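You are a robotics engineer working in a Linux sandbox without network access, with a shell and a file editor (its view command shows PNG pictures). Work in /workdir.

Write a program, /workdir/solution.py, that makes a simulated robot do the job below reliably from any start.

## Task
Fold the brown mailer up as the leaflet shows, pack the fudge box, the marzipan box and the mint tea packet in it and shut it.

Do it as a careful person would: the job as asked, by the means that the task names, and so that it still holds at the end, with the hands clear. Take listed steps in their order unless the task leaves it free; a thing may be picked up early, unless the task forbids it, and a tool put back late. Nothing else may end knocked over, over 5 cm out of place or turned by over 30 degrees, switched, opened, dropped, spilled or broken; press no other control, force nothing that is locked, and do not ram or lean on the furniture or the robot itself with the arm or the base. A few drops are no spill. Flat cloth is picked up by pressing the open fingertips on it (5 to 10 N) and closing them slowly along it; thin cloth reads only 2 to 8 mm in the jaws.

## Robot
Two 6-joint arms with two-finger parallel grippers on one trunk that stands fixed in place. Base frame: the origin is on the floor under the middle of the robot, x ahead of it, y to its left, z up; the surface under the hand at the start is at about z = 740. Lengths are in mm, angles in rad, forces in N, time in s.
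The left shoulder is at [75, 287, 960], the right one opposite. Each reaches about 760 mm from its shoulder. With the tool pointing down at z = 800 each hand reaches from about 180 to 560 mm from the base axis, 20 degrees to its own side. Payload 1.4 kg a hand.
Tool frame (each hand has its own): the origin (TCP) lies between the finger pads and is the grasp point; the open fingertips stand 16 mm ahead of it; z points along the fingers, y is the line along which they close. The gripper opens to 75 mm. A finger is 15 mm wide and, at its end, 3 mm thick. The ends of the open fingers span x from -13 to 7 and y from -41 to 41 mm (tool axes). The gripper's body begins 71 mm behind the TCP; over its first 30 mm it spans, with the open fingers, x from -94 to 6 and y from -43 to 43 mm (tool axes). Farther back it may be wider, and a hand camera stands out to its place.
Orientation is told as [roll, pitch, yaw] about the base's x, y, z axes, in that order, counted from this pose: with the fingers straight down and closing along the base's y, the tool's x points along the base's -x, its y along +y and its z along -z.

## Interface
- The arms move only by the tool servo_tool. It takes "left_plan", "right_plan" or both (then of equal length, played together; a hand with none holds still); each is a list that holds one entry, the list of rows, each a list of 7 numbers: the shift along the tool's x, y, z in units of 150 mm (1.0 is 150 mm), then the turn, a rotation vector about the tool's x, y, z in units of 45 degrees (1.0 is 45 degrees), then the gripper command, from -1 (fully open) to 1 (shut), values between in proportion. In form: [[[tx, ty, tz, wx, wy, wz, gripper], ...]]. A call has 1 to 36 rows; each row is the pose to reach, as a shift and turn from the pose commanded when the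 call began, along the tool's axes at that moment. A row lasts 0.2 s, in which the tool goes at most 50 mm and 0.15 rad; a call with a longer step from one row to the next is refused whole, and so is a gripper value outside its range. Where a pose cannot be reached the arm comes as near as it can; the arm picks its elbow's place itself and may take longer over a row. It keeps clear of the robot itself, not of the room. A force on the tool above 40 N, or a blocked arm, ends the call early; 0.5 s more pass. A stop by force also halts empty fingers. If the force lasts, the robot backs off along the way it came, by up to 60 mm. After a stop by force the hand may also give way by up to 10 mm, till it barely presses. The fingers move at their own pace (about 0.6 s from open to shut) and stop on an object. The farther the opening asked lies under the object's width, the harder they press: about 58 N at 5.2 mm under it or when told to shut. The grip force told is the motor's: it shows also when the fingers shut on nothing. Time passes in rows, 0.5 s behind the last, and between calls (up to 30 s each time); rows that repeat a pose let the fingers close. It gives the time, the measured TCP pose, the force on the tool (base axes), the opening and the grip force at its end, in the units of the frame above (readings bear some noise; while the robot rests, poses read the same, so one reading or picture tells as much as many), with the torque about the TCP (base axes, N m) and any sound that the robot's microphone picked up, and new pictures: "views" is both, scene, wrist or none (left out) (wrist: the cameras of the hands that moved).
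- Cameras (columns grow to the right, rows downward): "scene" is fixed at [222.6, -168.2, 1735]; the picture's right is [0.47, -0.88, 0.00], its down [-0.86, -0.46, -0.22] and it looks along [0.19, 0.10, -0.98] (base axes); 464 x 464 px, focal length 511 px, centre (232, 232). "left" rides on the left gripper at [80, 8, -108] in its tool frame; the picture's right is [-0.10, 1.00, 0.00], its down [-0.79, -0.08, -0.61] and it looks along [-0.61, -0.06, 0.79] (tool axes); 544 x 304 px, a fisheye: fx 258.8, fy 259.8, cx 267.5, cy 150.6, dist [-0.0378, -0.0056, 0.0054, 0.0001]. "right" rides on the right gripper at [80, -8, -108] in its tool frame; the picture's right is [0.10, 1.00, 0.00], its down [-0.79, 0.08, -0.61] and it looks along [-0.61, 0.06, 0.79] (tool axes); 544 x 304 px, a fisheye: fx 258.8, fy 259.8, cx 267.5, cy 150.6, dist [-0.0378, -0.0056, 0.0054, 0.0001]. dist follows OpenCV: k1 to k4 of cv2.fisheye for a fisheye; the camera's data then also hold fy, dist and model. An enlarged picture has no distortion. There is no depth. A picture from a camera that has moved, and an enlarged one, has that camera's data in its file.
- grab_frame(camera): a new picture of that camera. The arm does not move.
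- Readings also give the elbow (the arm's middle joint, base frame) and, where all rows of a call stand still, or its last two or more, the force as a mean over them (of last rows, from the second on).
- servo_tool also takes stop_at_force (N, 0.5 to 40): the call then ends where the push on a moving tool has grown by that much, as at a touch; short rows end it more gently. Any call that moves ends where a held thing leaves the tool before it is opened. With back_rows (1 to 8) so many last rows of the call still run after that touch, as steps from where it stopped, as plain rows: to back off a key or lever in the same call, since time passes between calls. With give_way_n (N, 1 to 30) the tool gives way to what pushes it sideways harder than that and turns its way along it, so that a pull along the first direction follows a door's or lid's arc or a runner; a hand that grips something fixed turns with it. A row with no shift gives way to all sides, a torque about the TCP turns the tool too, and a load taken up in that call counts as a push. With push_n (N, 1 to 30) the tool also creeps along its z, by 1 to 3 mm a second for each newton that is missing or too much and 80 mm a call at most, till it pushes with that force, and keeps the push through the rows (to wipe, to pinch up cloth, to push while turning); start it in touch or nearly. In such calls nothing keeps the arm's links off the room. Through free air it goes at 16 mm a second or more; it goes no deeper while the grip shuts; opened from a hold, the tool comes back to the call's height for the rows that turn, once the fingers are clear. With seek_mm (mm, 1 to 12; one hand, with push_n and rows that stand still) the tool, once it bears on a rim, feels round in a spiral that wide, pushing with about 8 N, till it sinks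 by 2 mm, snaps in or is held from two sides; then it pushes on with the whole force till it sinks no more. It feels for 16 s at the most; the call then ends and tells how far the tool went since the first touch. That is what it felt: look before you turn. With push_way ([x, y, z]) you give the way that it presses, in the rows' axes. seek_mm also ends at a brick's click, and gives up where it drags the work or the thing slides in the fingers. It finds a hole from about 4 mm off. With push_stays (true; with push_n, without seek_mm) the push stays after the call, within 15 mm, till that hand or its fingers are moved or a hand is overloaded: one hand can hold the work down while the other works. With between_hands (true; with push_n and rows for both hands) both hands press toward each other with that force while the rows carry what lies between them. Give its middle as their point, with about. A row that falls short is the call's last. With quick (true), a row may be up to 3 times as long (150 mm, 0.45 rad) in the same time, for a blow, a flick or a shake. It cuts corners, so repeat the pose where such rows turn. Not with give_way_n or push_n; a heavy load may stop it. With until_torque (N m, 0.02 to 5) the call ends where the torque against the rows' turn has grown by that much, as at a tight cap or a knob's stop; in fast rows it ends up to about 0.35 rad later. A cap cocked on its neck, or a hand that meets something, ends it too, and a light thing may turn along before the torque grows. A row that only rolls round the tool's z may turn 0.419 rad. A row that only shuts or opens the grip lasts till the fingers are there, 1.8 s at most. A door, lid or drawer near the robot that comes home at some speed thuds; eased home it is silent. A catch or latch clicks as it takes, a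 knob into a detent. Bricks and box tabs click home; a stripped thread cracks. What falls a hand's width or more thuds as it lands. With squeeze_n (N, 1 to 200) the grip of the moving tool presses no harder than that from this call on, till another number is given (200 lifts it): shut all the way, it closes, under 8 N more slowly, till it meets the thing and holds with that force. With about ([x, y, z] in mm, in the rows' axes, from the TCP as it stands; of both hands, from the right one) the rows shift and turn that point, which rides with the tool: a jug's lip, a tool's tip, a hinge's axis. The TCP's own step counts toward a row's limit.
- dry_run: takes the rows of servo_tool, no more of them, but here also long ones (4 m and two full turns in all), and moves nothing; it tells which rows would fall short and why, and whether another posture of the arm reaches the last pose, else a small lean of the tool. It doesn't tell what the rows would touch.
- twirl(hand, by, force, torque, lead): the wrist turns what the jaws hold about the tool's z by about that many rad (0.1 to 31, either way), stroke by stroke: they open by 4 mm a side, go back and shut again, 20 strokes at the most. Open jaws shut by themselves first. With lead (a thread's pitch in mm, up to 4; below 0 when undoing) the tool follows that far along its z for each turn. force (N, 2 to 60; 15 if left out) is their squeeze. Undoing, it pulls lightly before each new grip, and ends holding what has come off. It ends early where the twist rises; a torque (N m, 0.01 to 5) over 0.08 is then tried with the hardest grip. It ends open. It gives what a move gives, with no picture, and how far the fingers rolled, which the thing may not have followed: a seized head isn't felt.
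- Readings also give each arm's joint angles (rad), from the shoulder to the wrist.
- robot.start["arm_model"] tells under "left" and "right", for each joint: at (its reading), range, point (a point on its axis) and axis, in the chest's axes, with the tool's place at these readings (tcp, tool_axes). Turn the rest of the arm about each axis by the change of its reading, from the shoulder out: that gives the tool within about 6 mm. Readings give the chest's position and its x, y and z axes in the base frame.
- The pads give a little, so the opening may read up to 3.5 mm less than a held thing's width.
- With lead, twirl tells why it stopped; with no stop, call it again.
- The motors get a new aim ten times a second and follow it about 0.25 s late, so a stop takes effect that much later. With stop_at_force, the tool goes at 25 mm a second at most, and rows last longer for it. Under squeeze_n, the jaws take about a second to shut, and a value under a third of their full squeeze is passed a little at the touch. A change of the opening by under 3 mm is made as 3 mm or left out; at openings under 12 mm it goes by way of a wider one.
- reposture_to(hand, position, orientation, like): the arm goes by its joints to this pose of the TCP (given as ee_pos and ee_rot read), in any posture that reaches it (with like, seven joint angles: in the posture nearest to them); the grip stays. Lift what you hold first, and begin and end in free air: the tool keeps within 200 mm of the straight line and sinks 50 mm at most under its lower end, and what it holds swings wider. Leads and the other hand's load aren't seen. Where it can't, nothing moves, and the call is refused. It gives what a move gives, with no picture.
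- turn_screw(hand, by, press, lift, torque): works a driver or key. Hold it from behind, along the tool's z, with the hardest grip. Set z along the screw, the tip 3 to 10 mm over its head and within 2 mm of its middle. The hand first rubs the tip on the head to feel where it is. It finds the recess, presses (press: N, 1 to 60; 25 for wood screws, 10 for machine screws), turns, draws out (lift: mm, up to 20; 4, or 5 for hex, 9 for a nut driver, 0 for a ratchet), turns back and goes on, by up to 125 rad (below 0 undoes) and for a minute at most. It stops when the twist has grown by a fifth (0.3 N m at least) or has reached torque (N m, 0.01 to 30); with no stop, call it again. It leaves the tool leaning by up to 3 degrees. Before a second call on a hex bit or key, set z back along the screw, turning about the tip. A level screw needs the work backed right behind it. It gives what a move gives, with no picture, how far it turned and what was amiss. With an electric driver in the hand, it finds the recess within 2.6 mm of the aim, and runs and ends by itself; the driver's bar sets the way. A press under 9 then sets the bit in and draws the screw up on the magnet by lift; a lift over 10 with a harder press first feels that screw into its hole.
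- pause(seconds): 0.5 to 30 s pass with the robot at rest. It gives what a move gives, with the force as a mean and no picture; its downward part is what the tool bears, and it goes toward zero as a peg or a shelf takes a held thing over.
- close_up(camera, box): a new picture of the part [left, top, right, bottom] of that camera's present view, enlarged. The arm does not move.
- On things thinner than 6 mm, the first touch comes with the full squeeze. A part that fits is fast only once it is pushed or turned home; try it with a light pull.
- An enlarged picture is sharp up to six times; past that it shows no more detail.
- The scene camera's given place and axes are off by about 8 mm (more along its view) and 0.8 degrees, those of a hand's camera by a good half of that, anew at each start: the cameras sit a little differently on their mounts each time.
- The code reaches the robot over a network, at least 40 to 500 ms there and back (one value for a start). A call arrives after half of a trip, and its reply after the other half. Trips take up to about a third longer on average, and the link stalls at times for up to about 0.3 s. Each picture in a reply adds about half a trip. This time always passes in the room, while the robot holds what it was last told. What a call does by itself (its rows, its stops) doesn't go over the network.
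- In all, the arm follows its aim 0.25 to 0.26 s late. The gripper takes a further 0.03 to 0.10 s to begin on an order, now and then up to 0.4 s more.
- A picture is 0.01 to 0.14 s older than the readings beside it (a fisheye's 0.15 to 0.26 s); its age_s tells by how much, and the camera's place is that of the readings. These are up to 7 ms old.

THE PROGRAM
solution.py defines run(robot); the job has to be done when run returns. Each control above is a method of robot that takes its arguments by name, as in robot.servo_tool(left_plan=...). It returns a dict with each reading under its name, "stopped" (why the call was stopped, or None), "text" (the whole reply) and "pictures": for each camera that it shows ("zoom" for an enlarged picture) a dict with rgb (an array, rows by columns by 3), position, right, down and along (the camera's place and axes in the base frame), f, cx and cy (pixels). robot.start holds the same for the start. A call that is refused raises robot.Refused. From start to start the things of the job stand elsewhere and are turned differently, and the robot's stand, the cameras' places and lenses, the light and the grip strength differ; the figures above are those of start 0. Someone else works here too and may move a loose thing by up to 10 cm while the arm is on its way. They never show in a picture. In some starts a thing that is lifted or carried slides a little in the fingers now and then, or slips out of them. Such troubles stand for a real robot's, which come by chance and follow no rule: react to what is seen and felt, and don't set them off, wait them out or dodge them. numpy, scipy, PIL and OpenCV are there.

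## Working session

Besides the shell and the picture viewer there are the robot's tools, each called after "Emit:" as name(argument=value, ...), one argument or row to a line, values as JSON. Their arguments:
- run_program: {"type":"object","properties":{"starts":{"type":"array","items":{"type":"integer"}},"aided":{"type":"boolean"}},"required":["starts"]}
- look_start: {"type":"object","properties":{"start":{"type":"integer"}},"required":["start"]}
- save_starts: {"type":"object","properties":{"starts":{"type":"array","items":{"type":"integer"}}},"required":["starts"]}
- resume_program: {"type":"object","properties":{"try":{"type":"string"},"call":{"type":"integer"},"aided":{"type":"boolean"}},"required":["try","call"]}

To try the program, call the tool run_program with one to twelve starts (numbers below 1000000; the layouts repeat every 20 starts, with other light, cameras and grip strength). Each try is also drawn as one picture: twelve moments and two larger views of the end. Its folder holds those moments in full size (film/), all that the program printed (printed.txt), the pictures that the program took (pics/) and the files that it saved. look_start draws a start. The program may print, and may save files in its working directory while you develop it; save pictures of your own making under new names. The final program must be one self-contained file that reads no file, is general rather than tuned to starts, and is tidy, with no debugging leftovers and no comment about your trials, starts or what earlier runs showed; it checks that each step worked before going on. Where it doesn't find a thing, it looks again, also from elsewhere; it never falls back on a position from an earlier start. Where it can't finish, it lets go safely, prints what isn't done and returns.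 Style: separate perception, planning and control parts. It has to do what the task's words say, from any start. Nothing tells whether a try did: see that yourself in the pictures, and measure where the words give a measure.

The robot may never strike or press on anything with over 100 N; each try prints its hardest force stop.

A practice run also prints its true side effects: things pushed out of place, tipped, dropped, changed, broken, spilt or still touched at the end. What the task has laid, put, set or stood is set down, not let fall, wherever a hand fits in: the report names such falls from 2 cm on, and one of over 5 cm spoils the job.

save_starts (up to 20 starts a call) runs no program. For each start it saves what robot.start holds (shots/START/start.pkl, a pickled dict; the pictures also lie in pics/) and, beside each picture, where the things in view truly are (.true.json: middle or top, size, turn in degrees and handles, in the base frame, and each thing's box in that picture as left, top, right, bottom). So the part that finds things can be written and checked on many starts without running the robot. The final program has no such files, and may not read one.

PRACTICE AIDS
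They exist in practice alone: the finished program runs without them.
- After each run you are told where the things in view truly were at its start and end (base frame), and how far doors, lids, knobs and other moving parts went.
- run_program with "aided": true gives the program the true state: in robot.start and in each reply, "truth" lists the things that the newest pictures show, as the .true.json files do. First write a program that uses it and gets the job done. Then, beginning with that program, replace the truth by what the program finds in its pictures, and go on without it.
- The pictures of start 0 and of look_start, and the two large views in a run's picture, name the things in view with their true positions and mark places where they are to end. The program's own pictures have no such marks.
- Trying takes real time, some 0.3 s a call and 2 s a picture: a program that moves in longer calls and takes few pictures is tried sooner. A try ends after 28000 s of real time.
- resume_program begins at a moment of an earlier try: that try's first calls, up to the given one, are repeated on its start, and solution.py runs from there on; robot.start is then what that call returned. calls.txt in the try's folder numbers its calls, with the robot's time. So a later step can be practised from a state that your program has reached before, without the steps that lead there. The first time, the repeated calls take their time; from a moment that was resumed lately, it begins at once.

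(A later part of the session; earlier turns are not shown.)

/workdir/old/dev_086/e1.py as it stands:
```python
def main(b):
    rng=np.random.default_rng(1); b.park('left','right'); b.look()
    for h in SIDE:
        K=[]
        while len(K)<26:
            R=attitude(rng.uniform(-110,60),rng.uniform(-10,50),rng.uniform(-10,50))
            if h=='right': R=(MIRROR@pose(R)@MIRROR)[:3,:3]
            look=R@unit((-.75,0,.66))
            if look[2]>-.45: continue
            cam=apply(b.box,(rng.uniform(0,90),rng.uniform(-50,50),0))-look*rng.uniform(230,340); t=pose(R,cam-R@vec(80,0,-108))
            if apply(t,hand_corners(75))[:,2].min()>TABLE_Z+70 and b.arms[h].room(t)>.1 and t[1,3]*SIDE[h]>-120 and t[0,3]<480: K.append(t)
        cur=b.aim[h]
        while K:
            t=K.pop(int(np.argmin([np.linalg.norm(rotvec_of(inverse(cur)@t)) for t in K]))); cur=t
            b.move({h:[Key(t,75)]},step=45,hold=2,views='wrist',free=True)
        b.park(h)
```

Emit:
run_program(
  starts=[0,11,15,17],
  aided=true,
)

```text
start 0: the program ran to its end; ended at 497 s after 181 calls; force stops 0; side effects: none; picture: runs/116_start0/film.png
truly, at the start (base frame, mm): brown mailer middle [307.0, -45.0, 741.0], turned -65.0 degrees; fudge box middle [508.0, 228.0, 749.0], turned -31.0 degrees; brown mailer inside top [311.0, -44.0, 743.0], turned -65.0 degrees; marzipan box middle [251.0, -256.0, 749.0], turned -16.0 degrees; mint tea packet middle [545.0, -277.0, 749.0], turned 94.0 degrees; brown mailer left outer wall middle [255.0, 68.0, 741.0], turned to -0.0 degrees (shut 90.0, open 0.0); brown mailer left wall top middle [240.0, 100.0, 741.0], turned to 0.0 degrees (shut 90.0, open 0.0); brown mailer left inner wall middle [226.0, 131.0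, 741.0], turned to 0.0 degrees (shut 90.0, open 0.0); brown mailer left back ear middle [340.0, 97.0, 741.0], turned to 0.0 degrees (shut 90.0, open 0.0); brown mailer right front ear middle [275.0, -188.0, 741.0], turned to -0.0 degrees (shut 90.0, open 0.0); brown mailer left front ear middle [178.0, 23.0, 741.0], turned to -0.0 degrees (shut 90.0, open 0.0); brown mailer right inner wall middle [389.0, -222.0, 741.0], turned to 0.0 degrees (shut 90.0, open 0.0); brown mailer right wall top middle [374.0, -191.0, 741.0], turned to 0.0 degrees (shut 90.0, open 0.0); brown mailer right outer wall middle [360.0, -159.0, 741.0], turned to -0.0 degrees (shut 90.0, open 0.0); long slat middle [361.0, -403.0, 770.0], turned -180.0 degrees; brown mailer back wall middle [390.0, -7.0, 741.0], turned to -0.0 degrees (shut 90.0, open 0.0)
truly, at the end (base frame, mm): brown mailer middle [332.0, -51.0, 776.0], turned -86.0 degrees; fudge box middle [508.0, 228.0, 749.0], turned -31.0 degrees; brown mailer inside top [336.0, -50.0, 775.0], turned -86.0 degrees; marzipan box middle [461.0, -301.0, 749.0], turned 0.0 degrees; mint tea packet middle [545.0, -277.0, 749.0], turned 94.0 degrees; brown mailer left front ear middle [251.0, 60.0, 828.0], turned to 0.1 degrees (shut 90.0, open 0.0); brown mailer right front ear middle [269.0, -172.0, 828.0], turned to 1.3 degrees (shut 90.0, open 0.0); brown mailer left inner wall middle [318.0, 143.0, 777.0], turned to -0.2 degrees (shut 90.0, open 0.0); brown mailer left wall top middle [321.0, 109.0, 777.0], turned to -0.3 degrees (shut 90.0, open 0.0); brown mailer front wall middle [259.0, -56.0, 828.0], turned to 0.3 degrees (shut 90.0, open 0.0); brown mailer left outer wall middle [323.0, 74.0, 776.0], turned to 0.5 degrees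 (shut 90.0, open 0.0); brown mailer left back ear middle [403.0, 46.0, 768.0], turned to 87.2 degrees (shut 90.0, open 0.0); brown mailer right outer wall middle [342.0, -175.0, 776.0], turned to 0.8 degrees (shut 90.0, open 0.0); brown mailer right wall top middle [345.0, -210.0, 777.0], turned to 0.0 degrees (shut 90.0, open 0.0); brown mailer right inner wall middle [347.0, -244.0, 777.0], turned to -0.0 degrees (shut 90.0, open 0.0); brown mailer left lid wing middle [493.0, 67.0, 742.0], turned to -0.3 degrees (shut 90.0, open 0.0)
truly, parts that move: brown mailer left outer wall turns from 90 (shut) to 0 (open) degrees: -0 at the start, -0 to 0.8 on the way, 0.5 at the end; brown mailer left wall top turns from 90 (shut) to 0 (open) degrees: 0 at the start, -0.3 to 0.1 on the way, -0.3 at the end; brown mailer left inner wall turns from 90 (shut) to 0 (open) degrees: 0 at the start, -0.2 to 0 on the way, -0.2 at the end; brown mailer left back ear turns from 90 (shut) to 0 (open) degrees: 0 at the start, 0 to 153.9 on the way, 87.2 at the end; brown mailer right front ear turns from 90 (shut) to 0 (open) degrees: -0 at the start, -0 to 2.1 on the way, 1.3 at the end; brown mailer left front ear turns from 90 (shut) to 0 (open) degrees: -0 at the start, -0 to 0.3 on the way, 0.1 at the end; brown mailer right inner wall turns from 90 (shut) to 0 (open) degrees: 0 at the start, -0.1 to 0 on the way, -0 at the end; brown mailer right wall top turns from 90 (shut) to 0 (open) degrees: 0 at the start, 0 to 0.1 on the way, 0 at the end

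start 11: the program ran to its end; ended at 364 s after 130 calls; force stops 1, the hardest at 56 N; side effects: none; picture: runs/116_start11/film.png
truly, at the start (base frame, mm): brown mailer middle [304.0, 7.0, 741.0], turned -108.0 degrees; fudge box middle [536.0, 249.0, 749.0], turned 174.0 degrees; brown mailer inside top [308.0, 6.0, 743.0], turned -108.0 degrees; marzipan box middle [294.0, -283.0, 749.0], turned 28.0 degrees; mint tea packet middle [545.0, -217.0, 749.0], turned 127.0 degrees; brown mailer right back ear middle [353.0, -131.0, 741.0], turned to 0.0 degrees (shut 90.0, open 0.0); brown mailer left outer wall middle [343.0, 126.0, 741.0], turned to -0.0 degrees (shut 90.0, open 0.0); brown mailer left wall top middle [353.0, 159.0, 741.0], turned to 0.0 degrees (shut 90.0, open 0.0); brown mailer left front ear middle [255.0, 145.0, 741.0], turned to -0.0 degrees (shut 90.0, open 0.0); brown mailer right lid wing middle [443.0, -149.0, 741.0], turned to 0.0 degrees (shut 90.0, open 0.0); brown mailer left inner wall middle [364.0, 191.0, 741.0], turned to 0.0 degrees (shut 90.0, open 0.0); brown mailer right wall top middle [255.0, -145.0, 741.0], turned to 0.0 degrees (shut 90.0, open 0.0); brown mailer right outer wall middle [266.0, -112.0, 741.0], turned to -0.0 degrees (shut 90.0, open 0.0); brown mailer left back ear middle [425.0, 90.0, 741.0], turned to 0.0 degrees (shut 90.0, open 0.0); brown mailer right inner wall middle [244.0, -178.0, 741.0], turned to 0.0 degrees (shut 90.0, open 0.0); brown mailer front wall middle [218.0, 34.0, 741.0], turned to 0.0 degrees (shut 90.0, open 0.0)
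truly, at the end (base frame, mm): brown mailer middle [318.0, 22.0, 775.0], turned -92.0 degrees; fudge box middle [536.0, 249.0, 749.0], turned 174.0 degrees; brown mailer inside top [322.0, 21.0, 774.0], turned -92.0 degrees; marzipan box middle [294.0, -283.0, 749.0], turned 28.0 degrees; mint tea packet middle [560.0, -194.0, 749.0], turned 179.0 degrees; brown mailer left front ear middle [249.0, 141.0, 825.0], turned to 1.1 degrees (shut 90.0, open 0.0); brown mailer right front ear middle [239.0, -92.0, 825.0], turned to 0.1 degrees (shut 90.0, open 0.0); brown mailer right inner wall middle [310.0, -172.0, 775.0], turned to -0.2 degrees (shut 90.0, open 0.0); brown mailer right wall top middle [311.0, -138.0, 775.0], turned to -0.3 degrees (shut 90.0, open 0.0); brown mailer right outer wall middle [313.0, -103.0, 775.0], turned to 0.4 degrees (shut 90.0, open 0.0); brown mailer front wall middle [243.0, 25.0, 825.0], turned to 0.2 degrees (shut 90.0, open 0.0); brown mailer right back ear middle [393.0, -72.0, 768.0], turned to 89.2 degrees (shut 90.0, open 0.0); long slat middle [361.0, -353.0, 770.0], turned -180.0 degrees; brown mailer left outer wall middle [323.0, 146.0, 775.0], turned to 0.0 degrees (shut 90.0, open 0.0); brown mailer left wall top middle [324.0, 181.0, 775.0], turned to 0.0 degrees (shut 90.0, open 0.0); brown mailer left inner wall middle [325.0, 216.0, 775.0], turned to -0.0 degrees (shut 90.0, open 0.0)
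truly, parts that move: brown mailer right back ear turns from 90 (shut) to 0 (open) degrees: 0 at the start, 0 to 155 on the way, 89.2 at the end; brown mailer left outer wall turns from 90 (shut) to 0 (open) degrees: -0 at the start, -0 to 1.9 on the way, 0 at the end; brown mailer left wall top turns from 90 (shut) to 0 (open) degrees: 0 at the start, 0 to 0.1 on the way, 0 at the end; brown mailer left front ear turns from 90 (shut) to 0 (open) degrees: -0 at the start, -0 to 1.8 on the way, 1.1 at the end; brown mailer right lid wing turns from 90 (shut) to 0 (open) degrees: 0 at the start, -0.4 to 0.1 on the way, 0 at the end; brown mailer left inner wall turns from 90 (shut) to 0 (open) degrees: 0 at the start, 0 to 0 on the way, -0 at the end; brown mailer right wall top turns from 90 (shut) to 0 (open) degrees: 0 at the start, -0.3 to 0.1 on the way, -0.3 at the end; brown mailer right outer wall turns from 90 (shut) to 0 (open) degrees: -0 at the start, -0 to 0.6 on the way, 0.4 at the end

start 15: the program ran to its end; ended at 379 s after 134 calls; force stops 0; side effects: none; picture: runs/116_start15/film.png
truly, at the start (base frame, mm): brown mailer middle [287.0, 115.0, 741.0], turned -102.0 degrees; fudge box middle [471.0, 314.0, 749.0], turned -77.0 degrees; brown mailer inside top [291.0, 114.0, 743.0], turned -102.0 degrees; marzipan box middle [359.0, -109.0, 749.0], turned -67.0 degrees; mint tea packet middle [455.0, -166.0, 749.0], turned -180.0 degrees; brown mailer left outer wall middle [313.0, 237.0, 741.0], turned to -0.0 degrees (shut 90.0, open 0.0); brown mailer right wall top middle [255.0, -42.0, 741.0], turned to 0.0 degrees (shut 90.0, open 0.0); brown mailer right outer wall middle [262.0, -7.0, 741.0], turned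 to -0.0 degrees (shut 90.0, open 0.0); brown mailer right inner wall middle [248.0, -75.0, 741.0], turned to 0.0 degrees (shut 90.0, open 0.0); brown mailer back wall middle [376.0, 96.0, 741.0], turned to -0.0 degrees (shut 90.0, open 0.0); brown mailer front wall middle [199.0, 133.0, 741.0], turned to 0.0 degrees (shut 90.0, open 0.0); brown mailer left back ear middle [398.0, 210.0, 741.0], turned to 0.0 degrees (shut 90.0, open 0.0); brown mailer left wall top middle [320.0, 271.0, 741.0], turned to 0.0 degrees (shut 90.0, open 0.0); brown mailer left front ear middle [224.0, 247.0, 741.0], turned to -0.0 degrees (shut 90.0, open 0.0); brown mailer right back ear middle [351.0, -17.0, 741.0], turned to 0.0 degrees (shut 90.0, open 0.0); brown mailer right front ear middle [176.0, 19.0, 741.0], turned to -0.0 degrees (shut 90.0, open 0.0)
truly, at the end (base frame, mm): brown mailer middle [325.0, 70.0, 776.0], turned -95.0 degrees; fudge box middle [471.0, 314.0, 749.0], turned -77.0 degrees; brown mailer inside top [330.0, 70.0, 775.0], turned -95.0 degrees; marzipan box middle [568.0, -141.0, 749.0], turned -2.0 degrees; mint tea packet middle [455.0, -166.0, 749.0], turned -180.0 degrees; brown mailer left front ear middle [263.0, 192.0, 828.0], turned to 1.4 degrees (shut 90.0, open 0.0); brown mailer front wall middle [252.0, 77.0, 828.0], turned to 0.6 degrees (shut 90.0, open 0.0); brown mailer right front ear middle [243.0, -39.0, 827.0], turned to 0.0 degrees (shut 90.0, open 0.0); brown mailer right inner wall middle [309.0, -123.0, 777.0], turned to -0.3 degrees (shut 90.0, open 0.0); brown mailer right wall top middle [312.0, -89.0, 777.0], turned to -0.3 degrees (shut 90.0, open 0.0); brown mailer right outer wall middle [315.0, -54.0, 776.0], turned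 to 0.7 degrees (shut 90.0, open 0.0); brown mailer left outer wall middle [336.0, 195.0, 776.0], turned to 0.7 degrees (shut 90.0, open 0.0); brown mailer right back ear middle [396.0, -27.0, 768.0], turned to 88.1 degrees (shut 90.0, open 0.0); brown mailer left wall top middle [340.0, 230.0, 777.0], turned to 0.1 degrees (shut 90.0, open 0.0); long slat middle [361.0, -303.0, 770.0], turned -180.0 degrees; brown mailer left inner wall middle [343.0, 264.0, 777.0], turned to 0.0 degrees (shut 90.0, open 0.0)
truly, parts that move: brown mailer left outer wall turns from 90 (shut) to 0 (open) degrees: -0 at the start, -0 to 2.1 on the way, 0.7 at the end; brown mailer right wall top turns from 90 (shut) to 0 (open) degrees: 0 at the start, -0.3 to 0.1 on the way, -0.3 at the end; brown mailer right outer wall turns from 90 (shut) to 0 (open) degrees: -0 at the start, -0 to 0.8 on the way, 0.7 at the end; brown mailer right inner wall turns from 90 (shut) to 0 (open) degrees: 0 at the start, -0.3 to 0 on the way, -0.3 at the end; brown mailer back wall turns from 90 (shut) to 0 (open) degrees: -0 at the start, -0 to 74.9 on the way, 35.3 at the end; brown mailer front wall turns from 90 (shut) to 0 (open) degrees: 0 at the start, 0 to 0.7 on the way, 0.6 at the end; brown mailer left back ear turns from 90 (shut) to 0 (open) degrees: 0 at the start, 0 to 150.1 on the way, 87.5 at the end; brown mailer left wall top turns from 90 (shut) to 0 (open) degrees: 0 at the start, 0 to 0.1 on the way, 0.1 at the end

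start 17: the program ran to its end; ended at 31 s after 11 calls; force stops 0; side effects: none; picture: runs/116_start17/film.png
truly, at the start (base frame, mm): brown mailer middle [408.0, -32.0, 741.0], turned -55.0 degrees; fudge box middle [329.0, 350.0, 749.0], turned 2.0 degrees; brown mailer inside top [411.0, -29.0, 743.0], turned -55.0 degrees; marzipan box middle [629.0, -128.0, 749.0], turned 79.0 degrees; mint tea packet middle [623.0, -234.0, 749.0], turned -176.0 degrees; brown mailer left wall top middle [316.0, 99.0, 741.0], turned to 0.0 degrees (shut 90.0, open 0.0); brown mailer left inner wall middle [297.0, 128.0, 741.0], turned to 0.0 degrees (shut 90.0, open 0.0); brown mailer left outer wall middle [336.0, 71.0, 741.0], turned to -0.0 degrees (shut 90.0, open 0.0); brown mailer left back ear middle [414.0, 115.0, 741.0], turned to 0.0 degrees (shut 90.0, open 0.0); brown mailer left front ear middle [268.0, 13.0, 741.0], turned to -0.0 degrees (shut 90.0, open 0.0); brown mailer left lid wing middle [495.0, 158.0, 741.0], turned to 0.0 degrees (shut 90.0, open 0.0); brown mailer back wall middle [482.0, 20.0, 741.0], turned to -0.0 degrees (shut 90.0, open 0.0); brown mailer front wall middle [334.0, -83.0, 741.0], turned to 0.0 degrees (shut 90.0, open 0.0); short slat middle [411.0, -423.0, 770.0], turned -180.0 degrees; long slat middle [411.0, -383.0, 770.0], turned -180.0 degrees; short slat middle [411.0, -343.0, 770.0], turned -180.0 degrees
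truly, at the end (base frame, mm): brown mailer middle [408.0, -32.0, 741.0], turned -55.0 degrees; fudge box middle [329.0, 350.0, 749.0], turned 2.0 degrees; brown mailer inside top [411.0, -29.0, 743.0], turned -55.0 degrees; marzipan box middle [629.0, -128.0, 749.0], turned 79.0 degrees; mint tea packet middle [623.0, -234.0, 749.0], turned -176.0 degrees; long slat middle [411.0, -303.0, 770.0], turned -180.0 degrees; brown mailer left inner wall middle [297.0, 128.0, 741.0], turned to 0.0 degrees (shut 90.0, open 0.0); short slat middle [411.0, -343.0, 770.0], turned -180.0 degrees; brown mailer left wall top middle [316.0, 99.0, 741.0], turned to 0.0 degrees (shut 90.0, open 0.0); brown mailer right front ear middle [401.0, -178.0, 741.0], turned to -0.0 degrees (shut 90.0, open 0.0); brown mailer left back ear middle [414.0, 115.0, 741.0], turned to 0.0 degrees (shut 90.0, open 0.0); brown mailer left outer wall middle [336.0, 71.0, 741.0], turned to -0.0 degrees (shut 90.0, open 0.0); long slat middle [411.0, -383.0, 770.0], turned -180.0 degrees; slat stand middle [411.0, -363.0, 752.0], turned -90.0 degrees; brown mailer left lid wing middle [495.0, 158.0, 741.0], turned to 0.0 degrees (shut 90.0, open 0.0); short slat middle [411.0, -423.0, 770.0], turned -180.0 degrees
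truly, parts that move: brown mailer left wall top turns from 90 (shut) to 0 (open) degrees: 0 at the start, 0 to 0 on the way, 0 at the end; brown mailer left inner wall turns from 90 (shut) to 0 (open) degrees: 0 at the start, 0 to 0 on the way, 0 at the end; brown mailer left outer wall turns from 90 (shut) to 0 (open) degrees: -0 at the start, -0 to -0 on the way, -0 at the end; brown mailer left back ear turns from 90 (shut) to 0 (open) degrees: 0 at the start, 0 to 0 on the way, 0 at the end; brown mailer left front ear turns from 90 (shut) to 0 (open) degrees: -0 at the start, -0 to -0 on the way, -0 at the end; brown mailer left lid wing turns from 90 (shut) to 0 (open) degrees: 0 at the start, 0 to 0 on the way, 0 at the end; brown mailer back wall turns from 90 (shut) to 0 (open) degrees: -0 at the start, -0 to -0 on the way, -0 at the end; brown mailer front wall turns from 90 (shut) to 0 (open) degrees: 0 at the start, 0 to 0 on the way, 0 at the end
```

```bash
cd /workdir; ./sm
```

```text
--- 116_start0 [0] [1] 
 !! putting the marzipan box aside: it is not in the hand
 @16 @29 @37 [2] @49 Lbe=3 @61 Lbe=23 @72 Lbe=90 [3] @84 Rbe=0 @96 Rbe=2 @108 Rbe=21 @119 Rbe=91 [4] EASED l -0.03 raise_back_wall 1706 @133 back=13 EASED l -0.06 raise_back_wall 1706 @147 back=16 EASED l -0.08 raise_back_wall 1706 
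 !! raising the back wall: a pose is out of reach
 @159 back=14 EASED l -0.08 raise_back_wall 1706 @173 back=35 [5] @177 front=-1 base=36 
 !! folding the front wall: a pose is out of reach
 
 !! ^^^^^^^^^^^^^^^^^
 
END stage 5 cpu 18 calls 181 {'Lout': 0,
--- 116_start11 [0] [1] @15 @23 [2] @35 Lbe=19 @46 Lbe=88 [3] @58 Rbe=4 @70 Rbe=21 @81 Rbe=90 [4] EASED r -0.03 raise_back_wall 1706 
 !! raising the back wall: row 2 (left hand): limit at 56 N 
 @96 back=15 EASED r -0.06 raise_back_wall 1706 
 !! raising the back wall: a pose is out of reach
 @108 back=16 back:16/52 EASED r -0.10 raise_back_wall 1706 
 !! raising the back wall: a pose is out of reach
 @122 back=33 Lbe:85/79 back:33/77 [5] @126 front=0 base=34 
 !! folding the front wall: a pose is out of reach
 
 !! ^^^^^^^^^^^^^^^^^
 
END stage 5 cpu 15 calls 130 {'Rbe': 89,
--- 116_start15 [0] [1] @17 @25 [2] @37 Lbe=19 @48 Lbe=87 [3] @60 Rbe=18 @71 Rbe=89 [4] EASED r -0.02 raise_back_wall 1706 @85 back=14 EASED r -0.06 raise_back_wall 1706 @99 back=25 EASED r -0.08 raise_back_wall 1706 
 !! raising the back wall: a pose is out of reach
 @111 back=23 back:23/59 EASED r -0.12 raise_back_wall 1706 @125 back=34 [5] @129 front=0 base=36 
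 !! folding the front wall: a pose is out of reach
 
 !! ^^^^^^^^^^^^^^^^^
 
END stage 5 cpu 16 calls 134 {'Lout': 1,
--- 116_start17 [0] [1] 
 !! ~^^
 
END stage 1 cpu 3 calls 11 {'Ltop': 0, '
```

```bash
cd /workdir && for s in 116_start0 116_start11 116_start15 114_start4 114_start7 111_start2 111_start4 111_start7; do echo $s; ./lg $s 100 4-4 | grep -v "^EAS\|glance\|^S@\|^--\|^==" | sed -n 7,12p | cut -d' ' -f2- | tr '\n' ';'; echo; done; ./lg 116_start17 200 | tail -5;  ./lg 116_start15 250 5-5 | tail -9
```

```text
116_start0
L[80 91 33] F[-3 2 2] w2;L[58 91 37] F[3 1 18] w2 Lbe=90 back=30;L[46 92 35] F[9 -1 15] w2 M[323 -47]0 back=35;129;L[54 91 47] F[-4 4 -6] w2 Lbe=88 M[320 -47]2 t2 Rfe=2 Rout=2 back=23;L[36 90 121] F[2 -1 -3] w34 M[320 -48]2 Rout=1 back=13;
116_start11
R[76 -91 32] F[-6 -4 2] w2;R[53 -90 35] F[3 0 17] w2 back=30;R[39 -92 31] F[8 -1 15] w2 M[321 20]0 back=39;91;R[46 -90 43] F[-4 -4 -6] w2 Lfe=2 Lout=2 M[318 21]-2 t2 Rbe=88 back=29;R[46 -91 48] F[0 0 3] w34 row 2 (left hand): limit at 56 N (the readings are from afte M[318 22]-;
116_start15
R[78 -91 32] F[-8 -5 1] w2;R[55 -91 35] F[3 0 15] w2 back=30;R[42 -92 32] F[10 0 12] w2 M[327 71]0 back=37;81;R[51 -91 43] F[-3 -5 -6] w2 Lfe=2 Lout=2 M[325 71]-2 t2 back=25;R[33 -90 119] F[5 3 -1] w34 M[324 72]-2 back=14;
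114_start4
L[78 91 31] F[-6 5 2] w2;L[56 92 36] F[2 1 20] w2 back=30;L[14 94 13] F[3 -1 13] w2 back=85;78;L[35 92 31] F[-8 2 -5] w2 M[329 -32]-3 back=60;L[21 95 97] F[0 1 -3] w34 back=41;
114_start7
L[78 91 33] F[3 -1 5] w2;L[54 91 38] F[3 -1 15] w2 Lbe=90 back=30;L[12 94 11] F[4 0 14] w3 back=86;72;L[32 92 30] F[-8 4 -6] w2 M[345 -62]-2 back=61;L[17 92 93] F[1 1 -4] w34 back=42;
111_start2

111_start4
L[78 91 32] F[-9 4 2] w2;L[55 92 37] F[1 0 19] w2 back=30;L[21 93 25] F[4 2 12] w2 back=70;78;L[38 92 40] F[-7 3 -8] w2 M[328 -33]-1 t1 back=50;L[24 93 113] F[4 -2 -2] w34 M[328 -34]-1 back=32;
111_start7
L[78 92 33] F[-5 4 3] w2;L[54 92 37] F[3 1 14] w2 Lbe=90 back=30;L[18 93 19] F[6 1 10] w2 back=75;72;L[21 92 22] F[5 -2 -3] w2 M[344 -62]-1 {'left hand out of reach, ap': 'row 6 (row 6: the arm woul;raising the back wall: a pose is out of reach;
 ~~~~~~~~~~~~~~~^^^^^^^
 File "solution.py", line 1876, in find_items
 raise Unfinished(f"the {name} was not found")
<run_path>.Unfinished: the marzipan box was not found
END stage 1 cpu 3 calls 11 {'Ltop': 0, 'Lin': 0, 'Lout': 0, 'Lbe': 0, 'Lfe': 0, 'Lwing': 0, 'back': 0, 'front': 0, 'Rfe': 0, 'Rout': 0, 'Rtop': 0, 'Rin': 0, 'lid': 0, 'Rbe': 0, 'flap': 0}
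134 L[-142 74 169] F[-1 -2 1] w75 {'left hand out of reach, ap': "row 1 (row 1: the arm would meet the robot's body; short by 26.0 mm an"}
!! ^^^^^^^^^^^^^^^^^
 File "solution.py", line 2138, in move
 try: return Job.move(s,plans,**k)
 ~~~~~~~~^^^^^^^^^^^^^
 File "solution.py", line 1399, in move
 raise Hindered(self.control.reading["stopped"] or "a pose is out of reach")
<run_path>.Hindered: a pose is out of reach
END stage 5 cpu 16 calls 134 {'Lout': 1, 'Rtop': 0, 'Rout': 1, 'Rin': 0, 'back': 35, 'front': 1, 'Lbe': 88, 'Ltop': 0, 'Lfe': 1, 'Rbe': 88, 'Rfe': 0, 'Lin': 0, 'Rwing': 0, 'Lwing': 0, 'lid': 0, 'flap': 0}
```

```bash
cd /workdir && grep -A12 "== 5" runs/116_start15/log.txt | cut -c1-230 | tail -7; grep -A9 "== 5" runs/116_start0/log.txt | cut -c1-230 | tail -3
```

```text
SURVEY n2 sh0.93 front=0~1.1 base=36~0.5  
#370.2 L[-109.   55.  131.] F[-0.  1.  2.] w45    {'left hand out of reach, ap': "row 22 (row 22: the arm would meet the robot's body; short by 10.0 mm "}
!! folding the front wall: a pose is out of reach
#374.7 L[-143.   70.  168.] F[ 0. -2.  2.] w69    {'left hand out of reach, ap': "row 16 (row 16: the arm would meet the robot's body; short by 18.0 mm "}
#375.6 L[-142.   73.  169.] F[-1. -2.  2.] w69 R[  -5. -213.  174.] F[-0.  1. -1.] w75    {'left hand out of reach, ap': "row 1 (row 1: the arm would meet the robot's body; short by 23.0 mm an"}
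#377.3 R[  -6. -215.  175.] F[-4. -2. -2.] w75    
#378.8 L[-142.   74.  169.] F[-1. -2.  1.] w75    {'left hand out of reach, ap': "row 1 (row 1: the arm would meet the robot's body; short by 26.0 mm an"}
#489.6 R[-109.  -55.  128.] F[ 2. -1.  3.] w45    {'right hand out of reach, a': "row 20 (row 20: the arm would meet the robot's body; short by 7.0 mm a"}
!! folding the front wall: a pose is out of reach
#494.5 R[-154.  -74.  179.] F[ 1. -2. -2.] w69    
```

```bash
cd /workdir && ls && wc -l src/*.py dev/*.py && cat dev/e1.py
```

```text
data
dev
final.sh
lg
mk.sh
old
pics
runs
shots
sm
solution.py
src
start0
tmp
    97 src/a_geometry.py
    72 src/b_mailer.py
    92 src/c_arm.py
   301 src/d_vision.py
   291 src/e_sight.py
   395 src/f_plan.py
   103 src/g_control.py
   188 src/h_job.py
   556 src/i_steps.py
    10 dev/e1.py
   121 dev/exp.py
    40 dev/lib.py
    13 dev/mkdata.py
    13 dev/replay.py
    23 dev/vlib.py
  2315 total
FIX=False; WATCH=tuple(range(8,15))
def fine(j,stage,least=5):
    go=j.go
    def g(h,*keys,**k):
        if j.stage in stage and len(keys)>=least:
            for q in keys[:-1]: go(h,q,**{**k,'hold':1}); log('    want',apply(q.t,TIP).round())
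            return go(h,keys[-1],**k)
        return go(h,*keys,**k)
    j.go=g
def main(j,first): steps(j,first)
```

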